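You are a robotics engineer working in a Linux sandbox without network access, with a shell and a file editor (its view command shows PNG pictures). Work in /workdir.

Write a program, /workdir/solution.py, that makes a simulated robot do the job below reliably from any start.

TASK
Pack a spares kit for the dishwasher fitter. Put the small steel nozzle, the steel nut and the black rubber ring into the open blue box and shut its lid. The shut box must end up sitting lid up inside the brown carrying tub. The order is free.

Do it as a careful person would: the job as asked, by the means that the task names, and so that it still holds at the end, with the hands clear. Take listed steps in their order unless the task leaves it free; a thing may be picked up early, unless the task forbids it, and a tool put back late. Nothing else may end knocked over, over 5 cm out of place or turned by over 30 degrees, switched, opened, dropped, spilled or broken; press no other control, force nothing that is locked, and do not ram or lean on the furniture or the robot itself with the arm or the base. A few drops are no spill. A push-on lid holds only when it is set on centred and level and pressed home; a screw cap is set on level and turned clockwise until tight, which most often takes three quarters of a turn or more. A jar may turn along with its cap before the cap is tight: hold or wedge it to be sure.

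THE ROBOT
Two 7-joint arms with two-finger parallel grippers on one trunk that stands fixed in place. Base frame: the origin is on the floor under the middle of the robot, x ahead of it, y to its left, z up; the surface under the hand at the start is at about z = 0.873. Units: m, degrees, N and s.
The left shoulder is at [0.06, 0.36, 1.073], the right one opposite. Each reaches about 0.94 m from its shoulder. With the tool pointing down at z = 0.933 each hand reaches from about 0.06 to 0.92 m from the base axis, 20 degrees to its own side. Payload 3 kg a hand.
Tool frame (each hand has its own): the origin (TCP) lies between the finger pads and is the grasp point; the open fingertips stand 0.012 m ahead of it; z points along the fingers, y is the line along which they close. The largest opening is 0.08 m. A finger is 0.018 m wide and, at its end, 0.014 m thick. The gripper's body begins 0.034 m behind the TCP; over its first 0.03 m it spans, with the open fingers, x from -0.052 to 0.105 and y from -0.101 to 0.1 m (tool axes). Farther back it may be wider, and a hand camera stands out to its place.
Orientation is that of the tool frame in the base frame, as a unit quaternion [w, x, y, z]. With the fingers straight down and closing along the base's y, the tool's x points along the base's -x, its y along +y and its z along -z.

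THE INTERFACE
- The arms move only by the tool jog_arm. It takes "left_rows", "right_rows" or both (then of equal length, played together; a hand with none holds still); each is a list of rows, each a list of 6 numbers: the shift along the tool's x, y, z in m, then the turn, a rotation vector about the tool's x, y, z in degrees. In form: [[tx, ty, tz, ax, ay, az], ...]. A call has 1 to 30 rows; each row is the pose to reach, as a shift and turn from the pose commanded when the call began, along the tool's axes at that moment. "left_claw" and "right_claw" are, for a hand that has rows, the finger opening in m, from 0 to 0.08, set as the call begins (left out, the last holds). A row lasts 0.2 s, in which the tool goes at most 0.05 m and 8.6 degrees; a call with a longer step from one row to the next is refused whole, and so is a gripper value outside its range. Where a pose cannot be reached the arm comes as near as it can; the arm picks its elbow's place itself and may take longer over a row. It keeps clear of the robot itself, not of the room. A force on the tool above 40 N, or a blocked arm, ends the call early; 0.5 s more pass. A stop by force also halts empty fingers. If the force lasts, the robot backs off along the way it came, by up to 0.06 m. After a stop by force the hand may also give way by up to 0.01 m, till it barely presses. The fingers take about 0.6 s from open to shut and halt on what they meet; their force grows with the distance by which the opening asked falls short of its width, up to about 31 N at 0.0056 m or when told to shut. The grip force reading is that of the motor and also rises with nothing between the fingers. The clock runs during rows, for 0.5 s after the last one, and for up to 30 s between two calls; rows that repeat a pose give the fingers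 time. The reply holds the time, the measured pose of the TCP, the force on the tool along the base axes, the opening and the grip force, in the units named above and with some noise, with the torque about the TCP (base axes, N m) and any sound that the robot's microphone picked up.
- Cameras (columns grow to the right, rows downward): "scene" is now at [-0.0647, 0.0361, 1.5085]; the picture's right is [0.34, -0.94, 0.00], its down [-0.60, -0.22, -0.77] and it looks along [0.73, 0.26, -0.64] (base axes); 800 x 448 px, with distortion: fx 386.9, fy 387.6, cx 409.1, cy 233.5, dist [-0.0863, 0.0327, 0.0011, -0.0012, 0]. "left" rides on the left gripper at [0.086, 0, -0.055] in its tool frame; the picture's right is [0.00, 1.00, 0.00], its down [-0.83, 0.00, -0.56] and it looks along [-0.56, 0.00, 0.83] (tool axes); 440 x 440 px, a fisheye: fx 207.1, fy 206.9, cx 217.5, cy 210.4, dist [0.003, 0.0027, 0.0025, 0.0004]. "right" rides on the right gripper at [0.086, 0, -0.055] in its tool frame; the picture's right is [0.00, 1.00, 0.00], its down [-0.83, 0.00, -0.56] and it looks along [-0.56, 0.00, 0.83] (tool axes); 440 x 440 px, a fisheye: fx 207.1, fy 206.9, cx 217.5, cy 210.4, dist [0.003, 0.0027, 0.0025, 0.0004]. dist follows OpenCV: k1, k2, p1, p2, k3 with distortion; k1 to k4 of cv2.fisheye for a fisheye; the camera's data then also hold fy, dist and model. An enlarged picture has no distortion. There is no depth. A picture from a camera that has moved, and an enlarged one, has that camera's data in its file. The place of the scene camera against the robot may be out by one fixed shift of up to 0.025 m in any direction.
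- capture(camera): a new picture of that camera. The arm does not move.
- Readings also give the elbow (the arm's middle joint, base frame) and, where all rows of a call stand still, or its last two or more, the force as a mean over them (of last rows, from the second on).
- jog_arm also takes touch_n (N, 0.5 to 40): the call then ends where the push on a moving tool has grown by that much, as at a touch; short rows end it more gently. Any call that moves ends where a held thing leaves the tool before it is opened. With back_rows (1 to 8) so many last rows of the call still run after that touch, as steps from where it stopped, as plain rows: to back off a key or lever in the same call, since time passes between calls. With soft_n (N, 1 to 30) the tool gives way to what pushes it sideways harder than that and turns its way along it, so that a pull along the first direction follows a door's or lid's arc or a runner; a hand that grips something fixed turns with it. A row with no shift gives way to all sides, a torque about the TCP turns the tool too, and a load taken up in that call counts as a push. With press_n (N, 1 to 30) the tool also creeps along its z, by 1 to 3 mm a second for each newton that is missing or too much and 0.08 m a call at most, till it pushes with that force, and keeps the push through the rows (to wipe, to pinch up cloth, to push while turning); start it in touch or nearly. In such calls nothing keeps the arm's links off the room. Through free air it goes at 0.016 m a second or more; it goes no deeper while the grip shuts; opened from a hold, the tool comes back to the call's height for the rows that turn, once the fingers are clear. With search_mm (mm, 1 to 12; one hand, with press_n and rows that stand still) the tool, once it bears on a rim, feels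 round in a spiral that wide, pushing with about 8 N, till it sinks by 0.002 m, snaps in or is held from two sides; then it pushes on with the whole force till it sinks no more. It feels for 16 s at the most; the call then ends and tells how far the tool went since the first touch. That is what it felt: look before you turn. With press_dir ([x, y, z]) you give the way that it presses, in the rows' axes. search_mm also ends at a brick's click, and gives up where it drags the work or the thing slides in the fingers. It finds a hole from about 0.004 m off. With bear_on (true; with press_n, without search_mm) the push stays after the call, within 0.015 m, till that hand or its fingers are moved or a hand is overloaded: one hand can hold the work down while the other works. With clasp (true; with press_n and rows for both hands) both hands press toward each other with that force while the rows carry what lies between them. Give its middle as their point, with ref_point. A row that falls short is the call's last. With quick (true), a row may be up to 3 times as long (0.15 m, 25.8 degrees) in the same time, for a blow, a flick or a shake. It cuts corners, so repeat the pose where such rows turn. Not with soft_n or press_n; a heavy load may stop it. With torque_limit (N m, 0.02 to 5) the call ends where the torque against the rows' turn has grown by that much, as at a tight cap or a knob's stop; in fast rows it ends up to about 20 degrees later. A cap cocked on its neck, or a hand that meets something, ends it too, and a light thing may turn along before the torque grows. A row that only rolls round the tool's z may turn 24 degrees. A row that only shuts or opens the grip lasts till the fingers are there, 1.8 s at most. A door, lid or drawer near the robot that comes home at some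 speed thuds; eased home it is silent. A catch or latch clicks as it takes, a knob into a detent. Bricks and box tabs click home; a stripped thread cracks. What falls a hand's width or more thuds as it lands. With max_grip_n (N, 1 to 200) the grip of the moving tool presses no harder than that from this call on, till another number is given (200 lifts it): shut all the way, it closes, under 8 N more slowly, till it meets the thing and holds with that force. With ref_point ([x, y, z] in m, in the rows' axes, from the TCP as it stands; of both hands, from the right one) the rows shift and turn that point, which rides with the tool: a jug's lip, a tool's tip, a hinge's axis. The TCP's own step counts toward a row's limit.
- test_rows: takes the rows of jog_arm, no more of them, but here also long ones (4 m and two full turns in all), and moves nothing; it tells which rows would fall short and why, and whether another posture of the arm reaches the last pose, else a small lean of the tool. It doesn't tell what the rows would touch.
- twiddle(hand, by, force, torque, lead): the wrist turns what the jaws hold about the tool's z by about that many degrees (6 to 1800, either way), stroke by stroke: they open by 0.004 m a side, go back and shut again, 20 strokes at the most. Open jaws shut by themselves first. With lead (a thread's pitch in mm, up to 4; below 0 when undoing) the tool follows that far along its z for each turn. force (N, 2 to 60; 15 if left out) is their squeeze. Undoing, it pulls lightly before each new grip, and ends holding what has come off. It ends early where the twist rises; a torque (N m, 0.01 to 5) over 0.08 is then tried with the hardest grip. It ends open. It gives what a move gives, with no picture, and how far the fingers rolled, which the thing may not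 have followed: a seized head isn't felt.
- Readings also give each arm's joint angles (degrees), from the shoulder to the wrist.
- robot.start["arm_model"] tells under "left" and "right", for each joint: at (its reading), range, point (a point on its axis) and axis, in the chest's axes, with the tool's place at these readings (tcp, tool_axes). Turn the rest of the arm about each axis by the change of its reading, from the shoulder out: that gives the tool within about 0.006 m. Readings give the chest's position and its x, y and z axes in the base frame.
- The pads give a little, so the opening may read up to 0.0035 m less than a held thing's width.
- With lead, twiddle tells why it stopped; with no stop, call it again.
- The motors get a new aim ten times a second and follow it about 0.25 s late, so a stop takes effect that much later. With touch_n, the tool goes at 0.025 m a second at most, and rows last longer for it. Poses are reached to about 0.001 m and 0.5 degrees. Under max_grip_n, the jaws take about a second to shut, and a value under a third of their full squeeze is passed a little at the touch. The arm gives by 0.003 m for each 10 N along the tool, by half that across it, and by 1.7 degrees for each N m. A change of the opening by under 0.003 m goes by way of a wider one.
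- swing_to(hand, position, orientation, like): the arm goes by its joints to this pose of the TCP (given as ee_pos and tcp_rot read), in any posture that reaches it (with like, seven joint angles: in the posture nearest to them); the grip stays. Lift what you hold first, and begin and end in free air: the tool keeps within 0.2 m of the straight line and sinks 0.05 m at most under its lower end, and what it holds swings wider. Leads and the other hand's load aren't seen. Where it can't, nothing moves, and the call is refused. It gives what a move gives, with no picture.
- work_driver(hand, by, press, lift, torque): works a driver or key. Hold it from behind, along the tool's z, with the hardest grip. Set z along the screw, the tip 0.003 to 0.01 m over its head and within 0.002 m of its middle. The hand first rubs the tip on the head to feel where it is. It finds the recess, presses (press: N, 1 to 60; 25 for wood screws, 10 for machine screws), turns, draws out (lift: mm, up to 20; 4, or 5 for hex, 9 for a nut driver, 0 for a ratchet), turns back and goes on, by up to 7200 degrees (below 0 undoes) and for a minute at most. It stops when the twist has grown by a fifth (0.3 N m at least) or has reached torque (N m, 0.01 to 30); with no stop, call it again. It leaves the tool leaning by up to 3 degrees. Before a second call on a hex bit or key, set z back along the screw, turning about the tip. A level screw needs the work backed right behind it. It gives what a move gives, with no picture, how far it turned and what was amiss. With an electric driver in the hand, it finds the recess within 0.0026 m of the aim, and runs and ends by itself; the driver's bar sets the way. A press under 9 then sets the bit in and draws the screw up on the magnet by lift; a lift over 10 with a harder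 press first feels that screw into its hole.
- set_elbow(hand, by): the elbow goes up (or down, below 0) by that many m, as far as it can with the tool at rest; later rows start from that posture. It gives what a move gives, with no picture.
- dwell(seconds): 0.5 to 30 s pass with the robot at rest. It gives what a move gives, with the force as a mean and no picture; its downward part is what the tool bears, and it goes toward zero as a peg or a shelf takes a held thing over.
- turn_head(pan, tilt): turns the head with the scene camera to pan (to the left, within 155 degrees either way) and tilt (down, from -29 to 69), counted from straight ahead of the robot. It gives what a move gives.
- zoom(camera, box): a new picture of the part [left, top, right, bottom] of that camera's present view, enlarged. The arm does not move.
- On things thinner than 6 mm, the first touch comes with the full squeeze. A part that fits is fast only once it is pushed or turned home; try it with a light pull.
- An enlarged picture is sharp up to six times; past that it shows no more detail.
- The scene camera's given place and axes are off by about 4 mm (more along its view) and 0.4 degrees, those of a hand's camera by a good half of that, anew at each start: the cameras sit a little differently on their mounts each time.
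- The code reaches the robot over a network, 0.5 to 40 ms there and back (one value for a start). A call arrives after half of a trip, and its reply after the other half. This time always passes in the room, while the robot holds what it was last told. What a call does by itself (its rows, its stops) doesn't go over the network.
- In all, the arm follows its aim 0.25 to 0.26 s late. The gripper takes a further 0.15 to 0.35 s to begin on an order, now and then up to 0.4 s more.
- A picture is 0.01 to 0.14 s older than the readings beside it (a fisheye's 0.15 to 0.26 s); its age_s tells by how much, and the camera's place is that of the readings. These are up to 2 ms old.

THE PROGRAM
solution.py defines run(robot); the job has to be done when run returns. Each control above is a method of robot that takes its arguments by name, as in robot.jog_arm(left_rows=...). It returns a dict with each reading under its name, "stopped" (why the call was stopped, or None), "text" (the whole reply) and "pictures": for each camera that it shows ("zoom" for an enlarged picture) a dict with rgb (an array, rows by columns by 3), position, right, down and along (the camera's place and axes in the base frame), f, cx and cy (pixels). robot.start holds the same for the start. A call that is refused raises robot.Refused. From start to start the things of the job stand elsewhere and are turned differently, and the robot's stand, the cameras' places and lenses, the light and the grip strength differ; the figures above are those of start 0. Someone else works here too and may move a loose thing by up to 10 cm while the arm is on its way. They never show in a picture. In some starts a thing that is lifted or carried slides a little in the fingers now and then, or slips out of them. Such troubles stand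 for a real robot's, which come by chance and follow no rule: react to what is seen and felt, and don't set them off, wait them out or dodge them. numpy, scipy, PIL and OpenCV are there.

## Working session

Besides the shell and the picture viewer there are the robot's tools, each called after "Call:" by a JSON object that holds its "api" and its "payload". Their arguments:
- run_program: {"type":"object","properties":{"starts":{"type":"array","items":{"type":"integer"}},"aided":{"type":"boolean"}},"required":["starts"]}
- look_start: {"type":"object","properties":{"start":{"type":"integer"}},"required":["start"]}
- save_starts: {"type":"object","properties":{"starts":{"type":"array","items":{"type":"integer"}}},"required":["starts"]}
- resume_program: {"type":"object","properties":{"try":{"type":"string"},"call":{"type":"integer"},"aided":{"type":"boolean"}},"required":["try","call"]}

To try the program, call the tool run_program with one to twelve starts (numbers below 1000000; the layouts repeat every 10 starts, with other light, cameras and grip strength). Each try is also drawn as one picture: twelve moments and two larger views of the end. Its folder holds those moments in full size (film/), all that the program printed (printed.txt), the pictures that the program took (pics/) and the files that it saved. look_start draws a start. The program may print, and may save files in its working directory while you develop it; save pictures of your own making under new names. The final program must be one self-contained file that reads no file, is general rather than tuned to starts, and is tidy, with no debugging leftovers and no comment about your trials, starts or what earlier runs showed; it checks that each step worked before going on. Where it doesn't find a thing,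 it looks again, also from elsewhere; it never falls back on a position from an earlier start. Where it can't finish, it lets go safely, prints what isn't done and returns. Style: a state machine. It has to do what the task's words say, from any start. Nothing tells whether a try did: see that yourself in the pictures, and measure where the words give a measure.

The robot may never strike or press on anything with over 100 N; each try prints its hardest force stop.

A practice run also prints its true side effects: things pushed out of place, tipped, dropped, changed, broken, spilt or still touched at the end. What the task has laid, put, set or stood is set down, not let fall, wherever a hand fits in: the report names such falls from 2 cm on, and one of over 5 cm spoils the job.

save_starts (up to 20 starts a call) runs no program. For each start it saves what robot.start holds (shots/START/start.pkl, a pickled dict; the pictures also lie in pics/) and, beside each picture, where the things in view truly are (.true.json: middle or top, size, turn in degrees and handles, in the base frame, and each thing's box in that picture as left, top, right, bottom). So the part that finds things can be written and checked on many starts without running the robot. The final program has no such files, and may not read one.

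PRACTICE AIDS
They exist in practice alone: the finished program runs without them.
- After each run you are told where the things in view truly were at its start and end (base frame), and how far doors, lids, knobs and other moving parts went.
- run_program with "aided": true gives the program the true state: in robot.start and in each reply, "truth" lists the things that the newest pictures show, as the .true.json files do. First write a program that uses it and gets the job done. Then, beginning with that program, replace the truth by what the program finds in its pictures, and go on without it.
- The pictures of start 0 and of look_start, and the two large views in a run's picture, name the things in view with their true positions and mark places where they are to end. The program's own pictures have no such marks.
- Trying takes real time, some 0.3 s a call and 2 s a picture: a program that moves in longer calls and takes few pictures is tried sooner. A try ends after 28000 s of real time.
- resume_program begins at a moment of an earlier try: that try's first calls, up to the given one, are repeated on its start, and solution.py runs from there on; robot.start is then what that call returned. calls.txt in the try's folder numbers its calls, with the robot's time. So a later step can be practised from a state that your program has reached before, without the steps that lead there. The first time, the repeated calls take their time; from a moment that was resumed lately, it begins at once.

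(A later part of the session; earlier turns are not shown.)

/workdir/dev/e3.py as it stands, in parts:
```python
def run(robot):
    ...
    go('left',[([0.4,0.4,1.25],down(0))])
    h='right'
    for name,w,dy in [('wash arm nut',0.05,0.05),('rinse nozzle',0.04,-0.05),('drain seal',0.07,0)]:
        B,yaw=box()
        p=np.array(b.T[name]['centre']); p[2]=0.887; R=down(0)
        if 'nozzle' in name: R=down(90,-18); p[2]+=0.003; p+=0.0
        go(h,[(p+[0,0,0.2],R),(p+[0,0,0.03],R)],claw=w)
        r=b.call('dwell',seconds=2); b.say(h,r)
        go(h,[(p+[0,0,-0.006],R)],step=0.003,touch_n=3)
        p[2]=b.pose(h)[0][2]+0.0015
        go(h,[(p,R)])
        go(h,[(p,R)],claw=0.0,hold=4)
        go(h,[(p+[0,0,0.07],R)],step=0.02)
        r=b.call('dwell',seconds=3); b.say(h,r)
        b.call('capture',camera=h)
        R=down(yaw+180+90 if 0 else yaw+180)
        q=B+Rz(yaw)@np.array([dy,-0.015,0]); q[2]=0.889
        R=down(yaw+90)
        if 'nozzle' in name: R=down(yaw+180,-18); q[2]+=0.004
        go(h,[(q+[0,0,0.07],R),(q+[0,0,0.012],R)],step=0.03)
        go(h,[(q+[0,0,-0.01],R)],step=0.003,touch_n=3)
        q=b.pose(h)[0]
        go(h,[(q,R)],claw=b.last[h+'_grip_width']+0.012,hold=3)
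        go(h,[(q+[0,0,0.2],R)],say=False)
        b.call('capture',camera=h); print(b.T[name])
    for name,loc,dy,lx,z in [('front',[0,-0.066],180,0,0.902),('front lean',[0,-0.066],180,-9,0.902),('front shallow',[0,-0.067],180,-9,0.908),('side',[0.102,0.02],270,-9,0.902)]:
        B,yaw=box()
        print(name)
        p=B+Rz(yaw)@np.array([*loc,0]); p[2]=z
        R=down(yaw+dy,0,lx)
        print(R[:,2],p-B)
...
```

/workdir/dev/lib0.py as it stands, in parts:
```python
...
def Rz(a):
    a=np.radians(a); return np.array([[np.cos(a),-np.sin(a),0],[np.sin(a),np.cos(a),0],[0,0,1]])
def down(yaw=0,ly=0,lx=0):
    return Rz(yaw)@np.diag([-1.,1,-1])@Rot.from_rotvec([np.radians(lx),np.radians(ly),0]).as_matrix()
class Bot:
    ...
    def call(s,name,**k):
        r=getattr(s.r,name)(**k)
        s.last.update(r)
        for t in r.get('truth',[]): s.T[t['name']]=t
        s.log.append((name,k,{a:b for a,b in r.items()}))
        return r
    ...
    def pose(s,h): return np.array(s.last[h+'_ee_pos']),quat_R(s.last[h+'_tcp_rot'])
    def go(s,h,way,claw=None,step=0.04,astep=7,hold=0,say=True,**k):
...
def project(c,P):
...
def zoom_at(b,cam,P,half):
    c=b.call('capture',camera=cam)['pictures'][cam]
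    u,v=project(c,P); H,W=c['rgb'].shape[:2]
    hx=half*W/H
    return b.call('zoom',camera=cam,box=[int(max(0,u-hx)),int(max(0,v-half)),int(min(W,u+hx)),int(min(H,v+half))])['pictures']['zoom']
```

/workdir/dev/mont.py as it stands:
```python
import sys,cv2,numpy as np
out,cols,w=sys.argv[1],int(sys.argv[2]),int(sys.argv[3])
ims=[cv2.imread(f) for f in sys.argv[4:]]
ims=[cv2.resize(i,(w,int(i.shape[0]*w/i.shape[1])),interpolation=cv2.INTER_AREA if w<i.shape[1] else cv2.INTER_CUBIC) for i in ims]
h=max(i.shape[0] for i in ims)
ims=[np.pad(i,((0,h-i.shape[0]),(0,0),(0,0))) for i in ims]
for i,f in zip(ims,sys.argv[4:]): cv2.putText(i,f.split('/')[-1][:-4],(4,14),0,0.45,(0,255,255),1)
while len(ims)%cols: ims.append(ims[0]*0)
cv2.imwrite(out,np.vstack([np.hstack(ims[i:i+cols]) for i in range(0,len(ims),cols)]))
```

```bash
cd /workdir; cut -c1-230 runs/007_start9/printed.txt | sed -n 14,26p; ls runs/007_start9/pics/*.png;  python3 dev/mont.py pics/b.png 3 440 $(ls runs/007_start9/pics/*right.png | tail -6)
```

```text
   BOX [0.668, -0.237, 0.894] -145.0 0 [0.873, 0.916] lid 105.0 [0.709, -0.295, 0.917] [[0.734, -0.33, 1.054]]
18 33.3 right [0.4677, -0.0036, 0.9203] F [-0.2, 0.1, -0.5] T [0.03, -0.03, 0.01] w 0.0403 0.0 q [22.7, 9.0, 17.3, 135.7, 25.8, 26.2, -72.8]  
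19 35.9 right [0.4678, -0.0038, 0.9206] F [-0.3, -0.5, -0.1] T [0.01, -0.04, 0.02] w 0.0403 0.0 q [22.8, 8.9, 17.2, 135.8, 25.7, 26.2, -72.7]  
20 39.1 right [0.4684, -0.0036, 0.8874] F [-0.1, -0.4, -0.1] T [0.01, 0.01, -0.02] w 0.0403 0.1 q [22.6, 13.6, 17.8, 135.7, 26.7, 21.8, -74.5] stopped in row 13 (right hand): the force on the tool changed by as much as 
21 39.8 right [0.468, -0.0036, 0.8886] F [0.4, -0.2, 0.4] T [0.04, -0.01, 0.02] w 0.0403 0.0 q [22.6, 13.5, 17.8, 135.8, 26.7, 21.8, -74.5]  
22 41.4 right [0.4678, -0.0049, 0.8893] F [-0.4, 0.2, -0.6] T [0.0, -0.02, 0.0] w 0.0205 23.7 q [22.5, 13.2, 17.9, 135.9, 26.8, 21.9, -74.6]  
23 42.7 right [0.468, -0.0046, 0.9594] F [0.9, -0.2, -0.4] T [0.0, 0.02, 0.0] w 0.0205 23.8 q [21.7, 4.2, 17.5, 134.7, 24.8, 32.4, -71.3]  
24 46.2 right [0.4681, -0.0045, 0.9597] F [-0.5, 0.2, -1.4] T [-0.07, 0.0, -0.04] w 0.0205 24.4 q [21.7, 4.2, 17.5, 134.7, 24.8, 32.4, -71.3]  
26 49.4 right [0.7013, -0.1967, 0.9055] F [-0.3, 0.5, 0.3] T [-0.01, -0.03, 0.0] w 0.0205 23.7 q [13.5, 25.6, 0.8, 114.9, 15.2, 23.0, -34.0]  
27 51.3 right [0.6999, -0.196, 0.8932] F [-0.5, -0.6, 0.9] T [-0.12, -0.03, -0.02] w 0.0205 24.2 q [13.6, 26.8, 0.9, 115.0, 15.1, 21.9, -33.9] stopped in row 7 (right hand): the force on the tool changed by as much as  
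28 52.6 right [0.6997, -0.196, 0.8935] F [0.1, -0.1, 2.9] T [-0.2, -0.05, 0.02] w 0.0326 0.0 q [13.4, 26.8, 1.0, 114.9, 15.3, 22.4, -34.0]  
{'name': 'rinse nozzle', 'centre': [0.7, -0.195, 0.889], 'size': [0.022, 0.022, 0.024], 'yaw': -180.0, 'tilt': 0, 'foot_top_z': [0.877, 0.901]}
   BOX [0.668, -0.237, 0.894] -145.0 0 [0.873, 0.916] lid 105.0 [0.709, -0.295, 0.917] [[0.734, -0.33, 1.054]]
runs/007_start9/pics/000_left.png
runs/007_start9/pics/000_right.png
runs/007_start9/pics/000_scene.png
runs/007_start9/pics/003_scene.png
runs/007_start9/pics/013_right.png
runs/007_start9/pics/019_right.png
runs/007_start9/pics/020_scene.png
runs/007_start9/pics/031_right.png
runs/007_start9/pics/037_right.png
runs/007_start9/pics/038_scene.png
runs/007_start9/pics/048_right.png
runs/007_start9/pics/055_right.png
runs/007_start9/pics/056_scene.png
```

View /workdir/pics/b.png

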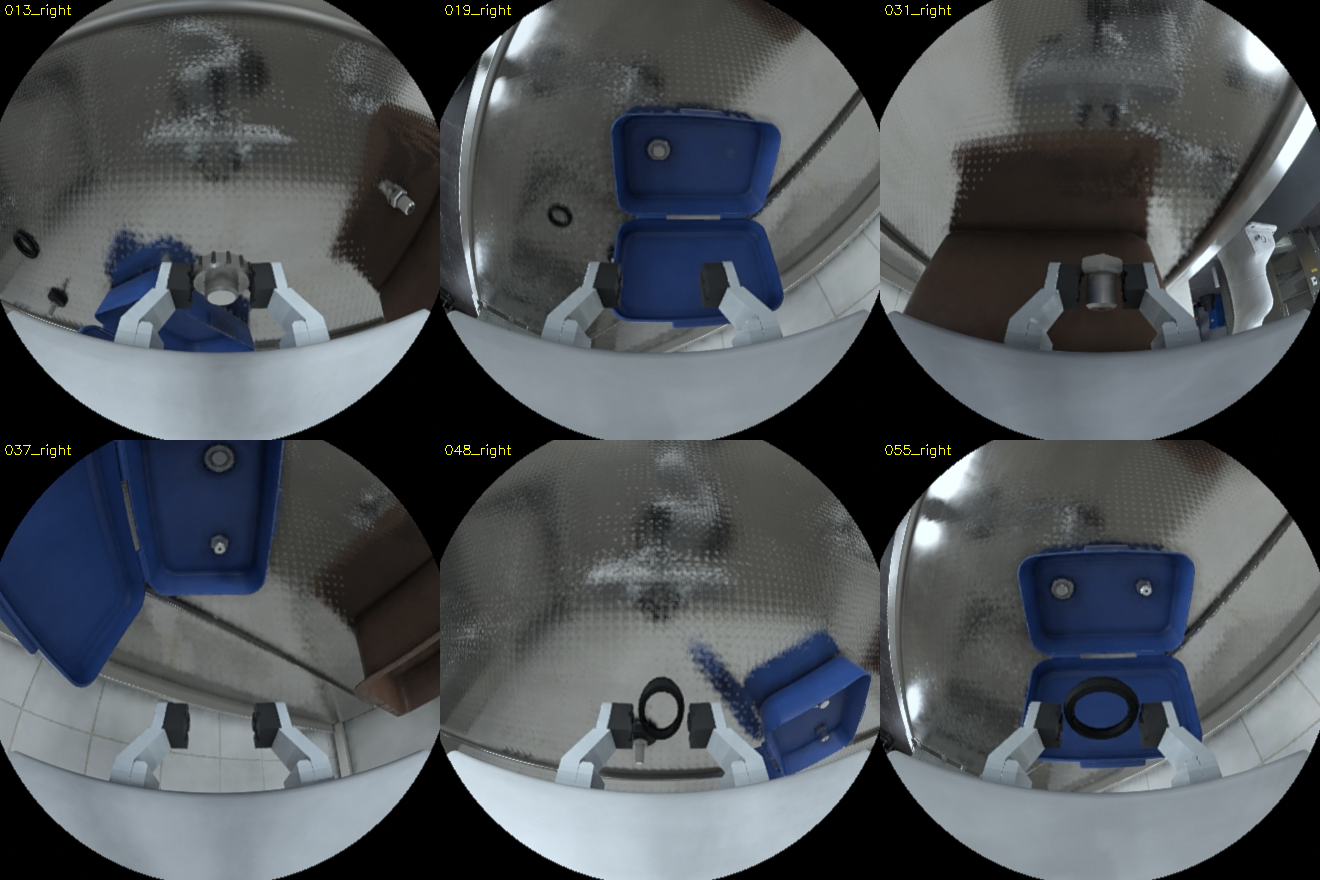

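```bash
cd /workdir; python3 - <<'EOF'
s=open('dev/e3.py').read()
s=s.replace("go(h,[(p+[0,0,-0.006],R)],step=0.003,touch_n=3)","go(h,[(p+[0,0,0.004],R)],step=0.01); go(h,[(p+[0,0,-0.006],R)],step=0.001,touch_n=3)")
s=s.replace("go(h,[(p,R)],claw=0.0,hold=4)\n        go(h,[(p+[0,0,0.07],R)]","go(h,[(p,R)],claw=0.0,hold=4,max_grip_n=5 if 'seal' in name else 200)\n        go(h,[(p+[0,0,0.07],R)]")
s=s.replace("claw=b.last[h+'_grip_width']+0.012,hold=3)","claw=w,hold=3,max_grip_n=200)")
open('dev/e3.py','w').write(s)
EOF
cat dev/lib0.py dev/e3.py > solution.py
```

```text
(no output)
```

Call:
{"api": "run_program", "payload": {"starts": [9], "aided": true}}

```text
start 9: the program ran to its end; ended at 173 s after 121 calls; force stops 0; side effects: none; picture: runs/008_start9/film.png
truly, at the start (base frame, m): rinse nozzle middle [0.468, -0.004, 0.885], turned -125.0 degrees; lunch box middle [0.668, -0.237, 0.894], turned -145.0 degrees; wash arm nut middle [0.474, -0.185, 0.881], turned 169.0 degrees; drain seal middle [0.543, -0.45, 0.876], turned -25.0 degrees; clearing tub middle [0.537, 0.293, 0.938], turned -89.0 degrees; lunch box lid middle [0.733, -0.328, 0.983], turned to 105.0 degrees (shut 0.0, open 105.0)
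truly, at the end (base frame, m): rinse nozzle middle [0.71, -0.189, 0.889], turned -178.0 degrees; lunch box middle [0.667, -0.236, 0.894], turned -142.0 degrees; wash arm nut middle [0.607, -0.262, 0.885], turned 110.0 degrees; drain seal middle [0.543, -0.45, 0.876], turned -25.0 degrees; clearing tub middle [0.537, 0.293, 0.938], turned -89.0 degrees; lunch box lid middle [0.665, -0.234, 0.94], turned to -0.0 degrees (shut 0.0, open 105.0); levelling foot middle [0.674, -0.471, 0.894], turned -90.0 degrees
truly, parts that move: lunch box lid turns from 0 (shut) to 105 (open) degrees: 105 at the start, -0 to 105 on the way, -0 at the end
.3355, 1.0385] F [0.2, 0.1, -0.4] T [-0.02, -0.01, -0.03] w 0.0 17.7 q [11.9, 26.5, -12.2, 87.0, 6.0, 67.1, 50.7]  
   BOX [0.667, -0.236, 0.894] -142.0 0 [0.873, 0.916] lid 97.3 [0.71, -0.292, 0.917] [[0.725, -0.312, 1.059]]
104 160.3 right [0.7385, -0.3272, 1.0446] F [-0.6, -0.2, 0.4] T [0.02, -0.01, 0.03] w 0.0 17.0 q [12.7, 24.9, -12.1, 88.6, 5.6, 67.1, 51.6]  
   BOX [0.667, -0.236, 0.894] -142.0 0 [0.873, 0.916] lid 92.6 [0.71, -0.292, 0.917] [[0.717, -0.302, 1.06]]
106 161.7 right [0.7318, -0.3182, 1.0466] F [0.3, -0.5, -0.5] T [0.01, 0.0, 0.01] w 0.0 16.6 q [13.5, 23.6, -11.9, 90.3, 5.3, 66.7, 52.6]  
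   BOX [0.667, -0.236, 0.894] -142.0 0 [0.873, 0.916] lid 87.5 [0.71, -0.292, 0.917] [[0.71, -0.292, 1.061]]
108 163.0 right [0.7242, -0.3092, 1.0489] F [-0.1, 0.5, 0.6] T [-0.01, 0.0, 0.0] w 0.0 16.8 q [14.5, 22.0, -11.8, 92.4, 4.6, 65.9, 53.7]  
   BOX [0.667, -0.236, 0.894] -142.0 0 [0.873, 0.916] lid 81.9 [0.71, -0.292, 0.917] [[0.701, -0.281, 1.06]]
110 164.4 right [0.7176, -0.3005, 1.0518] F [0.8, -0.8, -0.2] T [-0.02, -0.03, 0.0] w 0.0 17.3 q [15.1, 21.0, -11.6, 93.3, 4.4, 66.4, 54.6]  
   BOX [0.667, -0.236, 0.894] -142.0 0 [0.873, 0.916] lid 76.8 [0.71, -0.292, 0.917] [[0.693, -0.271, 1.058]]
112 166.0 right [0.703, -0.2824, 1.0502] F [0.3, 0.6, -0.1] T [-0.01, 0.01, -0.01] w 0.0 16.9 q [16.6, 18.5, -11.0, 97.3, 3.9, 64.4, 56.2]  {'heard': 'click'}
   BOX [0.667, -0.236, 0.894] -142.0 0 [0.873, 0.916] lid -0.0 [0.71, -0.292, 0.917] [[0.623, -0.179, 0.923]]
114 167.6 right [0.6888, -0.2646, 1.0479] F [0.7, 0.0, 0.5] T [0.01, 0.03, 0.01] w 0.0 16.3 q [18.0, 16.4, -10.5, 100.5, 3.4, 63.2, 58.3]  
   BOX [0.667, -0.236, 0.894] -142.0 0 [0.873, 0.916] lid -0.0 [0.71, -0.292, 0.917] [[0.623, -0.179, 0.923]]
116 169.4 right [0.6686, -0.2377, 1.0322] F [0.0, 1.0, -0.5] T [0.02, 0.0, -0.02] w 0.0 17.3 q [20.1, 14.7, -9.5, 105.3, 2.6, 60.4, 61.9]  
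   BOX [0.667, -0.236, 0.894] -142.0 0 [0.873, 0.916] lid -0.0 [0.71, -0.292, 0.917] [[0.623, -0.179, 0.923]]
118 171.2 right [0.6519, -0.2167, 1.0112] F [-0.3, -0.5, -0.8] T [0.02, 0.02, 0.02] w 0.0 17.1 q [21.7, 13.9, -8.6, 109.5, 2.3, 56.9, 64.3]  
   BOX [0.667, -0.236, 0.894] -142.0 0 [0.873, 0.916] lid -0.0 [0.71, -0.292, 0.917] [[0.623, -0.179, 0.923]]
120 173.0 right [0.6393, -0.1999, 0.9838] F [-0.6, -0.8, -0.5] T [-0.01, 0.03, 0.02] w 0.0 17.0 q [22.6, 14.4, -7.6, 113.2, 2.8, 52.6, 65.3]  
   BOX [0.667, -0.236, 0.894] -142.0 0 [0.873, 0.916] lid -0.0 [0.71, -0.292, 0.917] [[0.623, -0.179, 0.923]]
```

```bash
cd /workdir; cut -c1-200 runs/008_start9/printed.txt | sed 's/ q \[[^]]*\]//' | sed -n '30,100p'
```

```text
35 60.6 right [0.5417, -0.4511, 0.9138] F [0.6, -0.9, 0.6] T [0.0, 0.01, -0.01] w 0.0701 0.1  
36 61.8 right [0.5426, -0.4473, 0.8922] F [0.0, 0.2, -0.6] T [-0.02, -0.02, 0.0] w 0.0701 0.1  
37 64.7 right [0.5435, -0.4501, 0.8854] F [0.3, 0.6, 0.8] T [0.04, 0.02, 0.0] w 0.0701 0.1 stopped in row 12 (right hand): the force on the tool changed by
38 65.5 right [0.5426, -0.45, 0.8872] F [0.1, -0.2, -0.4] T [0.01, -0.01, -0.03] w 0.0701 0.0  
39 67.0 right [0.5437, -0.4502, 0.8868] F [-0.1, 0.7, -0.3] T [-0.02, -0.02, 0.01] w 0.0536 0.6  
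40 68.3 right [0.5426, -0.4493, 0.9565] F [-0.3, 0.4, 0.7] T [0.08, 0.0, 0.0] w 0.0333 0.1  
41 71.9 right [0.5428, -0.4495, 0.9559] F [0.7, 0.9, -0.3] T [-0.01, 0.03, 0.02] w 0.0 18.7  
43 74.7 right [0.6583, -0.2243, 0.9009] F [0.4, -0.1, 1.7] T [-0.01, 0.0, 0.0] w 0.0 18.8  
44 76.6 right [0.6591, -0.2245, 0.8894] F [0.0, -1.1, 0.2] T [0.03, 0.01, 0.02] w 0.0 19.2 stopped in row 7 (right hand): the force on the tool changed by 
45 77.9 right [0.6591, -0.2244, 0.8894] F [-0.2, -0.5, 0.3] T [-0.03, 0.02, -0.03] w 0.0699 0.0  
{'name': 'drain seal', 'centre': [0.543, -0.45, 0.876], 'size': [0.052, 0.045, 0.01], 'yaw': -25.0, 'tilt': 0, 'foot_top_z': [0.872, 0.881]}
   BOX [0.669, -0.238, 0.894] -144.0 0 [0.873, 0.916] lid 105.0 [0.711, -0.295, 0.917] [[0.736, -0.33, 1.054]]
front
[ 0.  0. -1.] [-0.03879383  0.05339512  0.008     ]
50 85.8 right [0.6282, -0.1838, 0.9021] F [-0.2, 0.5, 0.4] T [0.01, -0.01, 0.01] w 0.0298 0.1  
51 87.3 right [0.6306, -0.1847, 0.9028] F [-0.3, -1.9, 1.5] T [-0.38, -0.23, 0.0] w 0.0046 24.1  
   BOX [0.669, -0.237, 0.895] -144.0 1 [0.873, 0.917] lid 105.0 [0.711, -0.295, 0.917] [[0.737, -0.331, 1.054]]
53 88.7 right [0.6313, -0.1854, 0.9411] F [0.0, -1.1, -2.7] T [0.23, 0.15, -0.02] w 0.0028 23.5  
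54 91.2 right [0.6314, -0.1855, 0.9412] F [0.0, 0.0, -3.2] T [0.25, 0.16, 0.0] w 0.0028 23.8  
   BOX [0.669, -0.237, 0.924] -144.0 9 [0.891, 0.956] lid 105.0 [0.713, -0.296, 0.935] [[0.751, -0.348, 1.063]]
56 93.4 right [0.6301, -0.1859, 0.9423] F [-0.5, 0.2, -1.9] T [0.23, 0.13, 0.03] w 0.0028 24.2  
   BOX [0.667, -0.238, 0.927] -144.0 8 [0.895, 0.958] lid 105.0 [0.71, -0.298, 0.939] [[0.746, -0.348, 1.069]]
58 95.0 right [0.6308, -0.1825, 0.9051] F [-0.8, 0.7, 2.7] T [-0.45, -0.25, -0.08] w 0.0041 23.8  
59 96.4 right [0.6297, -0.1851, 0.8999] F [0.2, -0.7, -0.5] T [-0.02, -0.03, -0.03] w 0.0301 0.0  
   BOX [0.669, -0.236, 0.894] -144.0 0 [0.873, 0.916] lid 105.0 [0.711, -0.294, 0.917] [[0.736, -0.328, 1.054]]
front lean
[-0.09194987  0.12655814 -0.98768834] [-0.03879383  0.05339512  0.008     ]
63 102.2 right [0.631, -0.1831, 0.9025] F [-0.6, -0.2, 0.0] T [0.03, -0.02, 0.03] w 0.0301 0.1  
64 103.8 right [0.6301, -0.1824, 0.9023] F [0.0, -0.4, 0.5] T [0.29, 0.04, 0.0] w 0.0027 24.7  
   BOX [0.668, -0.236, 0.895] -144.0 0 [0.873, 0.917] lid 105.0 [0.71, -0.293, 0.918] [[0.734, -0.327, 1.055]]
66 105.2 right [0.629, -0.1821, 0.9404] F [0.3, -0.4, -3.2] T [0.2, 0.17, 0.0] w 0.0027 24.0  
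67 107.7 right [0.6291, -0.1821, 0.9404] F [0.3, -0.1, -2.7] T [0.22, 0.12, -0.01] w 0.0027 24.0  
   BOX [0.667, -0.236, 0.934] -144.0 1 [0.911, 0.957] lid 105.0 [0.709, -0.293, 0.958] [[0.732, -0.326, 1.096]]
69 109.9 right [0.6317, -0.1812, 0.9428] F [0.1, -0.1, -2.9] T [0.23, 0.11, -0.01] w 0.0027 24.2  
   BOX [0.67, -0.234, 0.936] -144.0 1 [0.913, 0.959] lid 105.0 [0.712, -0.291, 0.96] [[0.736, -0.325, 1.097]]
71 111.5 right [0.6301, -0.184, 0.902] F [-0.5, -0.5, -0.9] T [0.16, 0.28, 0.02] w 0.0027 23.9  
72 112.8 right [0.6301, -0.183, 0.9023] F [-0.8, -0.2, -0.5] T [-0.03, 0.06, 0.0] w 0.03 0.1  
   BOX [0.668, -0.237, 0.894] -144.0 0 [0.873, 0.916] lid 105.0 [0.71, -0.295, 0.917] [[0.735, -0.329, 1.054]]
front shallow
[-0.09194987  0.12655814 -0.98768834] [-0.03938161  0.05420414  0.014     ]
76 118.3 right [0.6302, -0.1818, 0.9067] F [0.2, 0.6, 0.4] T [-0.02, -0.01, 0.0] w 0.03 0.0  
77 120.5 right [0.6291, -0.1829, 0.9087] F [-0.7, 0.0, -0.2] T [0.25, 0.16, 0.0] w 0.003 24.3  
   BOX [0.667, -0.237, 0.896] -144.0 0 [0.874, 0.918] lid 105.0 [0.708, -0.295, 0.919] [[0.733, -0.329, 1.056]]
79 122.7 right [0.628, -0.1816, 0.9483] F [-0.4, -0.5, -3.7] T [0.23, 0.14, 0.02] w 0.003 24.5  
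80 125.2 right [0.6281, -0.1815, 0.9483] F [0.4, -0.3, -3.5] T [0.25, 0.16, -0.03] w 0.003 23.3  
   BOX [0.666, -0.236, 0.937] -144.0 1 [0.914, 0.96] lid 105.0 [0.708, -0.293, 0.961] [[0.732, -0.326, 1.098]]
82 127.4 right [0.6296, -0.183, 0.9477] F [-0.1, 0.1, -2.7] T [0.26, 0.13, 0.01] w 0.003 23.7  
   BOX [0.667, -0.238, 0.936] -144.0 1 [0.914, 0.958] lid 105.0 [0.709, -0.295, 0.96] [[0.734, -0.328, 1.097]]
84 128.8 right [0.6275, -0.183, 0.9084] F [-0.7, 0.7, -3.8] T [0.23, 0.15, 0.02] w 0.003 24.3  
85 130.1 right [0.629, -0.1829, 0.9084] F [-0.8, -0.2, 0.2] T [0.01, -0.01, -0.02] w 0.0303 0.0  
   BOX [0.667, -0.238, 0.894] -144.0 0 [0.873, 0.916] lid 105.0 [0.708, -0.296, 0.917] [[0.734, -0.33, 1.054]]
side
[-0.12655814 -0.09194987 -0.98768834] [-0.07076403 -0.07613444  0.008     ]
89 138.0 right [0.5953, -0.3128, 0.9025] F [-0.4, -0.3, 0.0] T [-0.01, -0.06, -0.03] w 0.0303 0.0  
90 139.5 right [0.5965, -0.3148, 0.9029] F [-0.8, -0.2, 1.5] T [-0.07, -0.12, 0.04] w 0.0035 23.9  
   BOX [0.665, -0.237, 0.894] -142.0 0 [0.873, 0.916] lid 104.8 [0.708, -0.293, 0.917] [[0.734, -0.326, 1.054]]
92 140.9 right [0.5955, -0.3141, 0.9407] F [0.4, -0.3, -3.3] T [-0.14, 0.22, 0.02] w 0.0035 24.4  
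93 143.4 right [0.5956, -0.3139, 0.9408] F [0.3, -0.6, -3.1] T [-0.15, 0.26, 0.0] w 0.0035 24.4  
   BOX [0.666, -0.238, 0.929] -144.0 2 [0.903, 0.954] lid 104.8 [0.708, -0.295, 0.951] [[0.738, -0.326, 1.088]]
95 145.6 right [0.5963, -0.3155, 0.9433] F [-0.4, 0.1, -2.1] T [-0.15, 0.27, 0.0] w 0.0035 24.1  
   BOX [0.666, -0.24, 0.932] -144.0 2 [0.907, 0.957] lid 105.0 [0.709, -0.296, 0.955] [[0.738, -0.328, 1.091]]
97 147.2 right [0.5967, -0.3141, 0.9027] F [-1.3, -0.1, 3.6] T [-0.08, -0.07, -0.05] w 0.0034 23.8  
98 149.0 right [0.5959, -0.3141, 0.9001] F [-0.3, 0.5, -0.2] T [0.02, 0.02, -0.01] w 0.0307 0.0  
   BOX [0.667, -0.236, 0.894] -142.0 0 [0.873, 0.916] lid 105.0 [0.71, -0.292, 0.917] [[0.736, -0.326, 1.054]]
101 157.3 right [0.7609, -0.3578, 1.0347] F [0.4, 0.1, 0.5] T [0.01, 0.01, 0.02] w 0.0 17.1  
102 158.9 right [0.746, -0.3355, 1.0385] F [0.2, 0.1, -0.4] T [-0.02, -0.01, -0.03] w 0.0 17.7  
   BOX [0.667, -0.236, 0.894] -142.0 0 [0.873, 0.916] lid 97.3 [0.71, -0.292, 0.917] [[0.725, -0.312, 1.059]]
104 160.3 right [0.7385, -0.3272, 1.0446] F [-0.6, -0.2, 0.4] T [0.02, -0.01, 0.03] w 0.0 17.0  
   BOX [0.667, -0.236, 0.894] -142.0 0 [0.873, 0.916] lid 92.6 [0.71, -0.292, 0.917] [[0.717, -0.302, 1.06]]
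106 161.7 right [0.7318, -0.3182, 1.0466] F [0.3, -0.5, -0.5] T [0.01, 0.0, 0.01] w 0.0 16.6  
   BOX [0.667, -0.236, 0.894] -142.0 0 [0.873, 0.916] lid 87.5 [0.71, -0.292, 0.917] [[0.71, -0.292, 1.061]]
```

```bash
cd /workdir; cat > dev/util.py <<'EOF'
import json,pickle,glob,sys
exec(open('/workdir/dev/lib0.py').read())
def load(path):
    c=json.load(open(path[:-4]+'.json'))
    c={k:(np.array(v) if isinstance(v,list) else v) for k,v in c.items()}
    c['rgb']=cv2.imread(path)[:,:,::-1].copy(); return c
def ortho(c,origin,ex,ey,w,h,res):
    u,v=np.meshgrid((np.arange(int(w/res))+.5)*res-w/2,(np.arange(int(h/res))+.5)*res-h/2)
    P=np.array(origin)+u[...,None]*np.array(ex)+v[...,None]*np.array(ey)
    m=project(c,P).astype(np.float32)
    return cv2.remap(c['rgb'],m[...,0],m[...,1],cv2.INTER_CUBIC)
def grid(im,res,step,col=(255,255,0)):
    im=im.copy(); H,W=im.shape[:2]
    for k in range(-60,61):
        x=int(round(W/2+k*step/res)); y=int(round(H/2+k*step/res)); L=14 if k%5==0 else 5
        for yy in (0,H//2,H): cv2.line(im,(x,yy-L),(x,yy+L),col,1)
        for xx in (0,W//2,W): cv2.line(im,(xx-L,y),(xx+L,y),col,1)
    return im
def truth(i):
    T={}
    for c in ['scene','left','right']:
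        for t in json.load(open(f'/workdir/shots/{i}/pics/000_{c}.true.json'))['things']: T.setdefault(t['name'],t)
    return T
def save(name,im): cv2.imwrite('/workdir/pics/'+name,np.ascontiguousarray(im[:,:,::-1]))
EOF
python3 - <<'EOF'
exec(open('dev/util.py').read())
c=load('runs/004_start2/pics/028_left.png')
R=Rz(-74)
a=[grid(np.clip(ortho(c,[0.666,0.424,z],R[:,0],-R[:,1],0.56,0.4,0.0007)*1.8,0,255).astype(np.uint8),0.0007,0.01) for z in (1.003,0.879)]
c=load('runs/004_start2/pics/019_zoom.png'); R=Rz(-68)
b=[grid(np.clip(ortho(c,[0.718,-0.005,z],R[:,0],-R[:,1],0.24,0.16,0.0003)*1.5,0,255).astype(np.uint8),0.0003,0.01) for z in (0.916,0.877)]
w=min(a[0].shape[1],b[0].shape[1])
save('a.png',np.vstack([np.hstack([i[:,:w] for i in a]),np.hstack([i[:,:w] for i in b])]))
ims=[]
for i in range(10):
    c=load(f'shots/{i}/pics/000_scene.png')
    im=grid(ortho(c,[0.7,0,0.873],[0,-1,0],[-1,0,0],2.0,1.0,0.004),0.004,0.1); cv2.putText(im,str(i),(10,30),0,1,(255,0,0),2); ims.append(im)
ims+= [ims[0]*0]*2
save('b.png',np.vstack([np.hstack(ims[i:i+3]) for i in range(0,12,3)]))
EOF
```

```text
(no output)
```

View /workdir/pics/a.png

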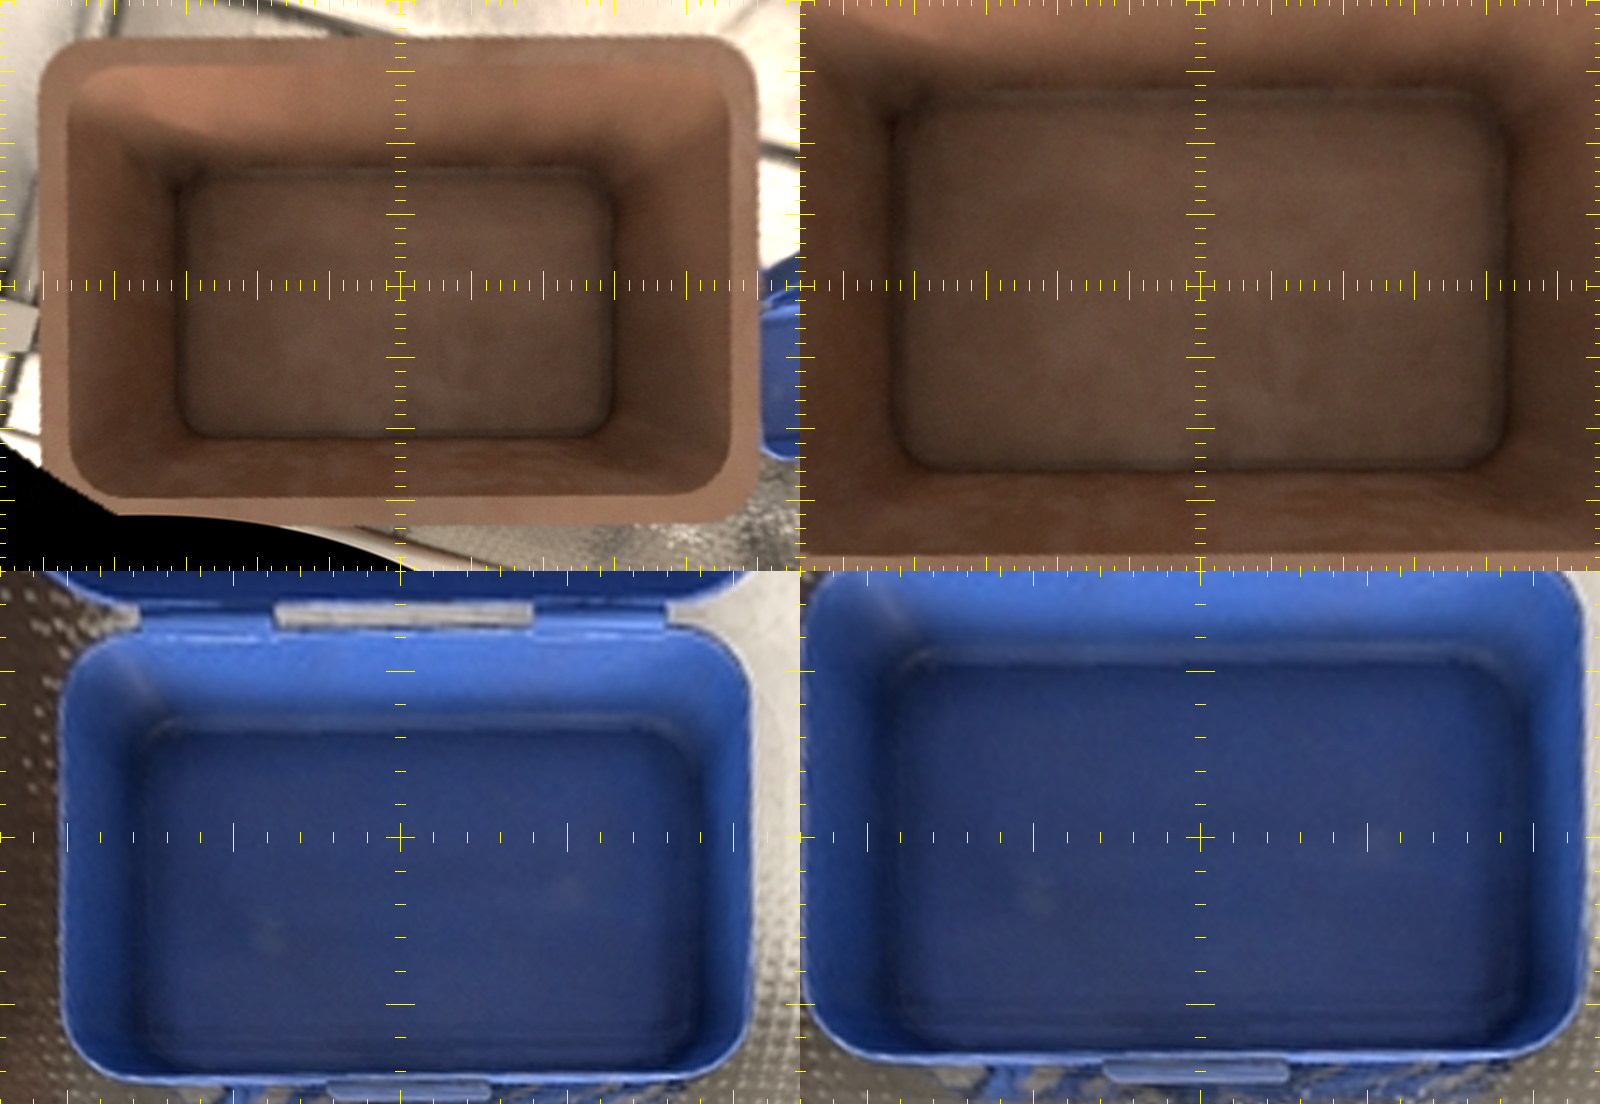

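View /workdir/pics/b.png

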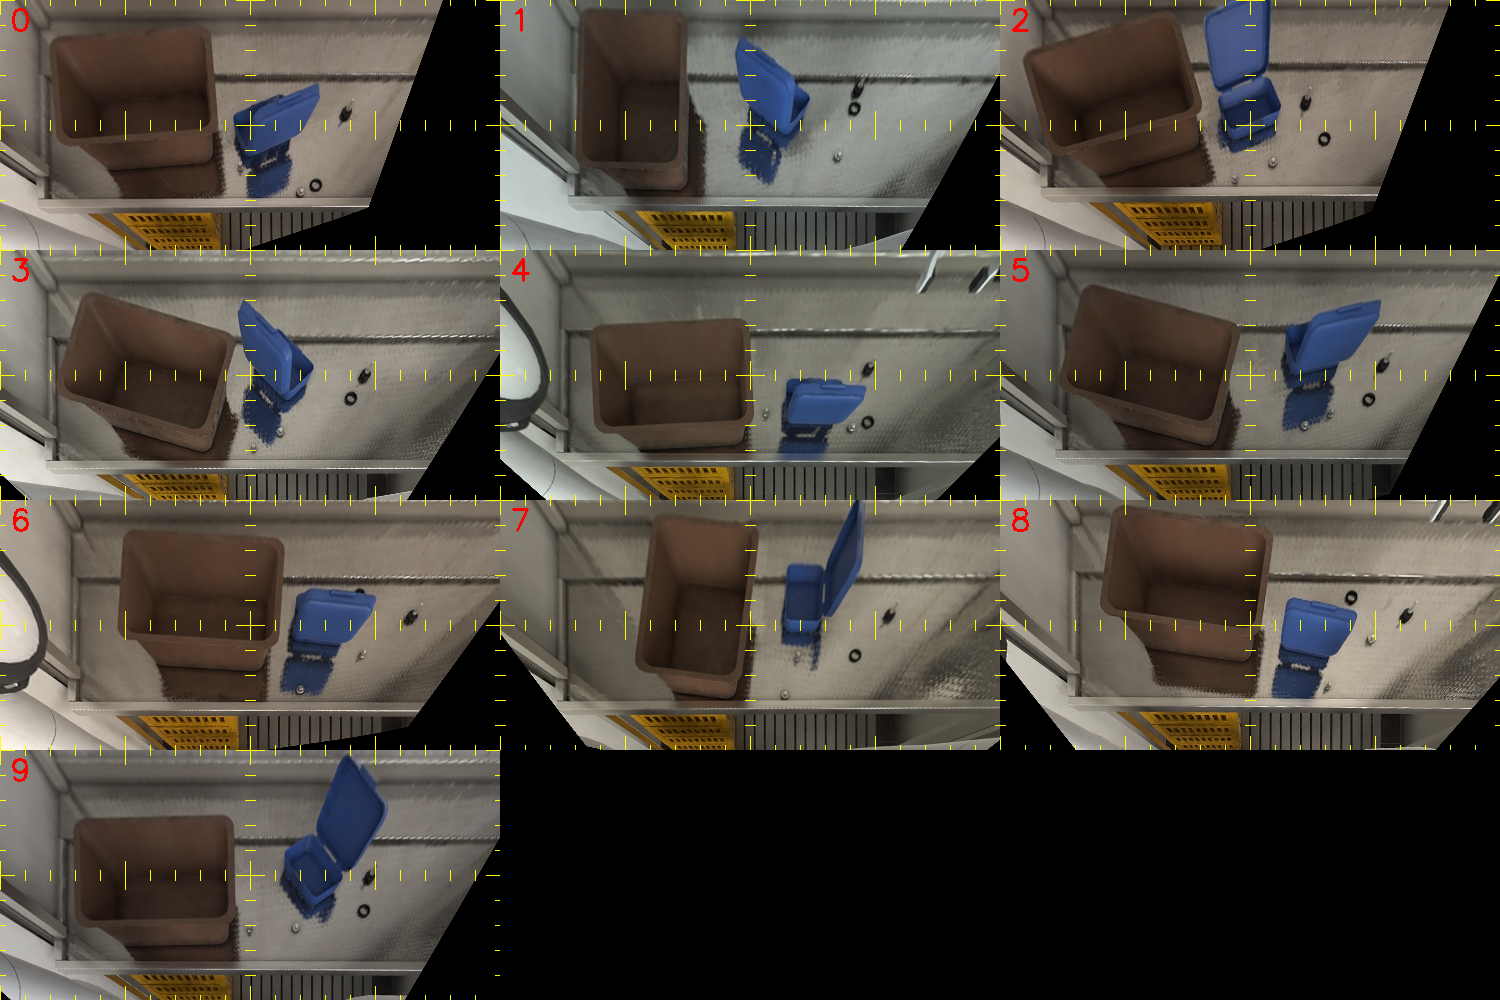

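```bash
cd /workdir; cat > dev/e4.py <<'EOF'
def run(robot):
    b=Bot(robot)
    def go(*a,**k):
        r=b.go(*a,**k)
        if r['stopped'] and 'touch_n' not in k: b.save(); raise SystemExit
        return r
    go('left',[([0.42,0.15,1.28],down(0))],hold=2)
    go('right',[([0.42,-0.3,1.28],down(0))],hold=2)
    for h,P in [('left',[0.5,-0.1,0.88]),('right',[0.5,-0.1,0.88]),('right',[0.6,-0.4,0.88])]:
        zoom_at(b,h,P,60)
    go('left',[([0.35,0.48,1.25],down(0))])
    h='right'
    p=np.array(b.T['wash arm nut']['centre'])
    for dz in (0.12,0.07):
        go(h,[(p+[0,0,dz],down(0))],hold=2,claw=0.05); zoom_at(b,h,p,50)
    p=np.array(b.T['rinse nozzle']['centre'])
    go(h,[(b.pose(h)[0]+[0,0,0.08],down(0))],say=False)
    for dz in (0.14,0.1):
        go(h,[(p+[0,0,dz],down(90,-18))],hold=2); zoom_at(b,h,p,50)
    go(h,[([0.4,-0.25,1.05],down(90))],claw=0.0)
    for x in (0.29,0.31,0.33,0.345,0.355,0.365,0.38):
        go(h,[([x,-0.25,0.94],down(0))],say=False)
        r=go(h,[([x,-0.25,0.888],down(0))],step=0.002,touch_n=2,say=False); print(x,r[h+'_ee_pos'],bool(r['stopped']))
        go(h,[(b.pose(h)[0]*[1,1,0]+[0,0,0.94],down(0))],say=False)
    go(h,[([0.45,-0.3,1.1],down(0)),([0.6,-0.62,1.1],down(0,-20))])
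    for x in (0.80,0.82,0.835,0.85,0.865):
        R=down(0,-20)
        go(h,[([x,-0.62,0.94],R)],say=False,step=0.025)
        r=go(h,[([x,-0.62,0.889],R)],step=0.002,touch_n=2,say=False); print(x,r[h+'_ee_pos'],bool(r['stopped']))
        go(h,[(b.pose(h)[0]*[1,1,0]+[0,0,0.94],R)],say=False)
    go(h,[([0.6,-0.5,1.15],down(0)),([0.5,-0.1,1.25],down(175))],hold=1)
    b.call('turn_head',pan=-5,tilt=25)
    zoom_at(b,'scene',[0.5,-0.1,1.35],100)
    b.save()
EOF
python3 -c "
exec(open('dev/lib0.py').read()); print(down(0,-20)[:,2])"; cat dev/lib0.py dev/e4.py > solution.py
```

```text
[ 0.34202014  0.         -0.93969262]
```

Call:
{"api": "run_program", "payload": {"starts": [9], "aided": true}}

```text
start 9: the program ran to its end; ended at 116 s after 65 calls; force stops 0; side effects: none; picture: runs/009_start9/film.png
truly, at the start (base frame, m): rinse nozzle middle [0.468, -0.004, 0.885], turned -125.0 degrees; lunch box middle [0.668, -0.237, 0.894], turned -145.0 degrees; wash arm nut middle [0.474, -0.185, 0.881], turned 169.0 degrees; drain seal middle [0.543, -0.45, 0.876], turned -25.0 degrees; clearing tub middle [0.537, 0.293, 0.938], turned -89.0 degrees; lunch box lid middle [0.733, -0.328, 0.983], turned to 105.0 degrees (shut 0.0, open 105.0)
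truly, at the end (base frame, m): rinse nozzle middle [0.468, -0.004, 0.885], turned -125.0 degrees; lunch box middle [0.668, -0.237, 0.894], turned -145.0 degrees; wash arm nut middle [0.474, -0.185, 0.881], turned 169.0 degrees; drain seal middle [0.543, -0.45, 0.876], turned -25.0 degrees; clearing tub middle [0.537, 0.293, 0.938], turned -89.0 degrees; lunch box lid middle [0.733, -0.328, 0.983], turned to 105.0 degrees (shut 0.0, open 105.0)
truly, parts that move: lunch box lid turns from 0 (shut) to 105 (open) degrees: 105 at the start, 105 to 105 on the way, 105 at the end
1 1.6 left [0.4201, 0.1496, 1.2805] F [0.1, 0.3, -0.2] T [0.0, 0.02, 0.03] w 0.0802 0.2 q [27.5, -24.0, 2.1, 112.5, 0.9, 91.5, 29.5]  
2 2.7 right [0.4204, -0.3002, 1.2804] F [-0.9, 0.2, 0.0] T [-0.03, 0.0, -0.01] w 0.0799 0.0 q [0.4, -33.0, 6.1, 119.4, 3.3, 93.4, 5.8]  
9 5.3 left [0.3495, 0.4798, 1.2492] F [1.1, -0.1, -0.1] T [0.03, 0.0, -0.01] w 0.0802 0.0 q [16.8, -49.1, -23.6, 130.2, -17.5, 96.1, -1.2]  
10 7.9 right [0.4718, -0.1849, 1.0005] F [0.1, 0.8, 0.0] T [0.03, 0.04, 0.01] w 0.0501 0.0 q [4.1, -12.3, 18.8, 143.0, 5.3, 48.8, 19.0]  
13 9.3 right [0.4736, -0.1842, 0.9511] F [0.0, 1.1, -0.6] T [0.0, 0.03, 0.01] w 0.0501 0.0 q [3.7, -6.4, 19.5, 145.4, 3.3, 40.7, 20.6]  
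17 14.1 right [0.4694, -0.0042, 1.0262] F [0.1, 0.7, 0.2] T [0.0, 0.01, 0.01] w 0.0501 0.1 q [21.8, -2.5, 16.4, 131.8, 22.8, 41.5, -67.6]  
20 15.6 right [0.4675, -0.0036, 0.9846] F [-0.6, 0.9, 0.6] T [0.01, 0.02, 0.0] w 0.0501 0.1 q [22.2, 1.4, 16.8, 134.0, 23.9, 35.7, -69.8]  
23 17.6 right [0.3984, -0.2495, 1.0497] F [0.5, 0.4, 0.1] T [0.0, -0.04, 0.02] w 0.0004 18.1 q [9.7, -33.8, 8.1, 154.3, 5.2, 59.0, -76.1]  
0.29 [0.2905, -0.249, 0.8887] False
0.31 [0.3084, -0.2512, 0.8983] True
0.33 [0.3307, -0.2488, 0.8983] True
0.345 [0.3447, -0.2502, 0.8983] True
0.355 [0.356, -0.2519, 0.8877] False
0.365 [0.3666, -0.2501, 0.8871] False
0.38 [0.3808, -0.2508, 0.8873] False
45 74.6 right [0.601, -0.6218, 1.0998] F [-0.3, -0.8, 0.2] T [0.05, -0.03, 0.03] w 0.0004 18.3 q [-123.9, -34.5, 84.3, 116.3, 54.9, 61.1, -61.3]  
0.8 [0.8014, -0.6189, 0.8887] False
0.82 [0.8195, -0.6206, 0.9007] True
0.835 [0.8364, -0.6199, 0.9006] True
0.85 [0.8492, -0.6195, 0.9005] True
0.865 [0.8504, -0.617, 0.9356] False
61 113.2 right [0.5137, -0.1649, 1.235] F [0.0, -0.4, 0.5] T [0.0, 0.05, -0.04] w 0.0004 18.3 q [-81.1, -63.6, 57.2, 102.9, 54.4, 111.7, -166.1]  
62 114.7 right [0.5009, -0.1002, 1.2493] F [1.1, -0.2, 0.1] T [0.0, 0.02, 0.0] w 0.0004 18.4 q [-76.2, -59.4, 59.9, 97.0, 53.0, 111.7, -183.7]
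```

```bash
cd /workdir; python3 dev/mont.py pics/b.png 4 440 $(ls runs/009_start9/pics/*zoom.png)
```

```text
(no output)
```

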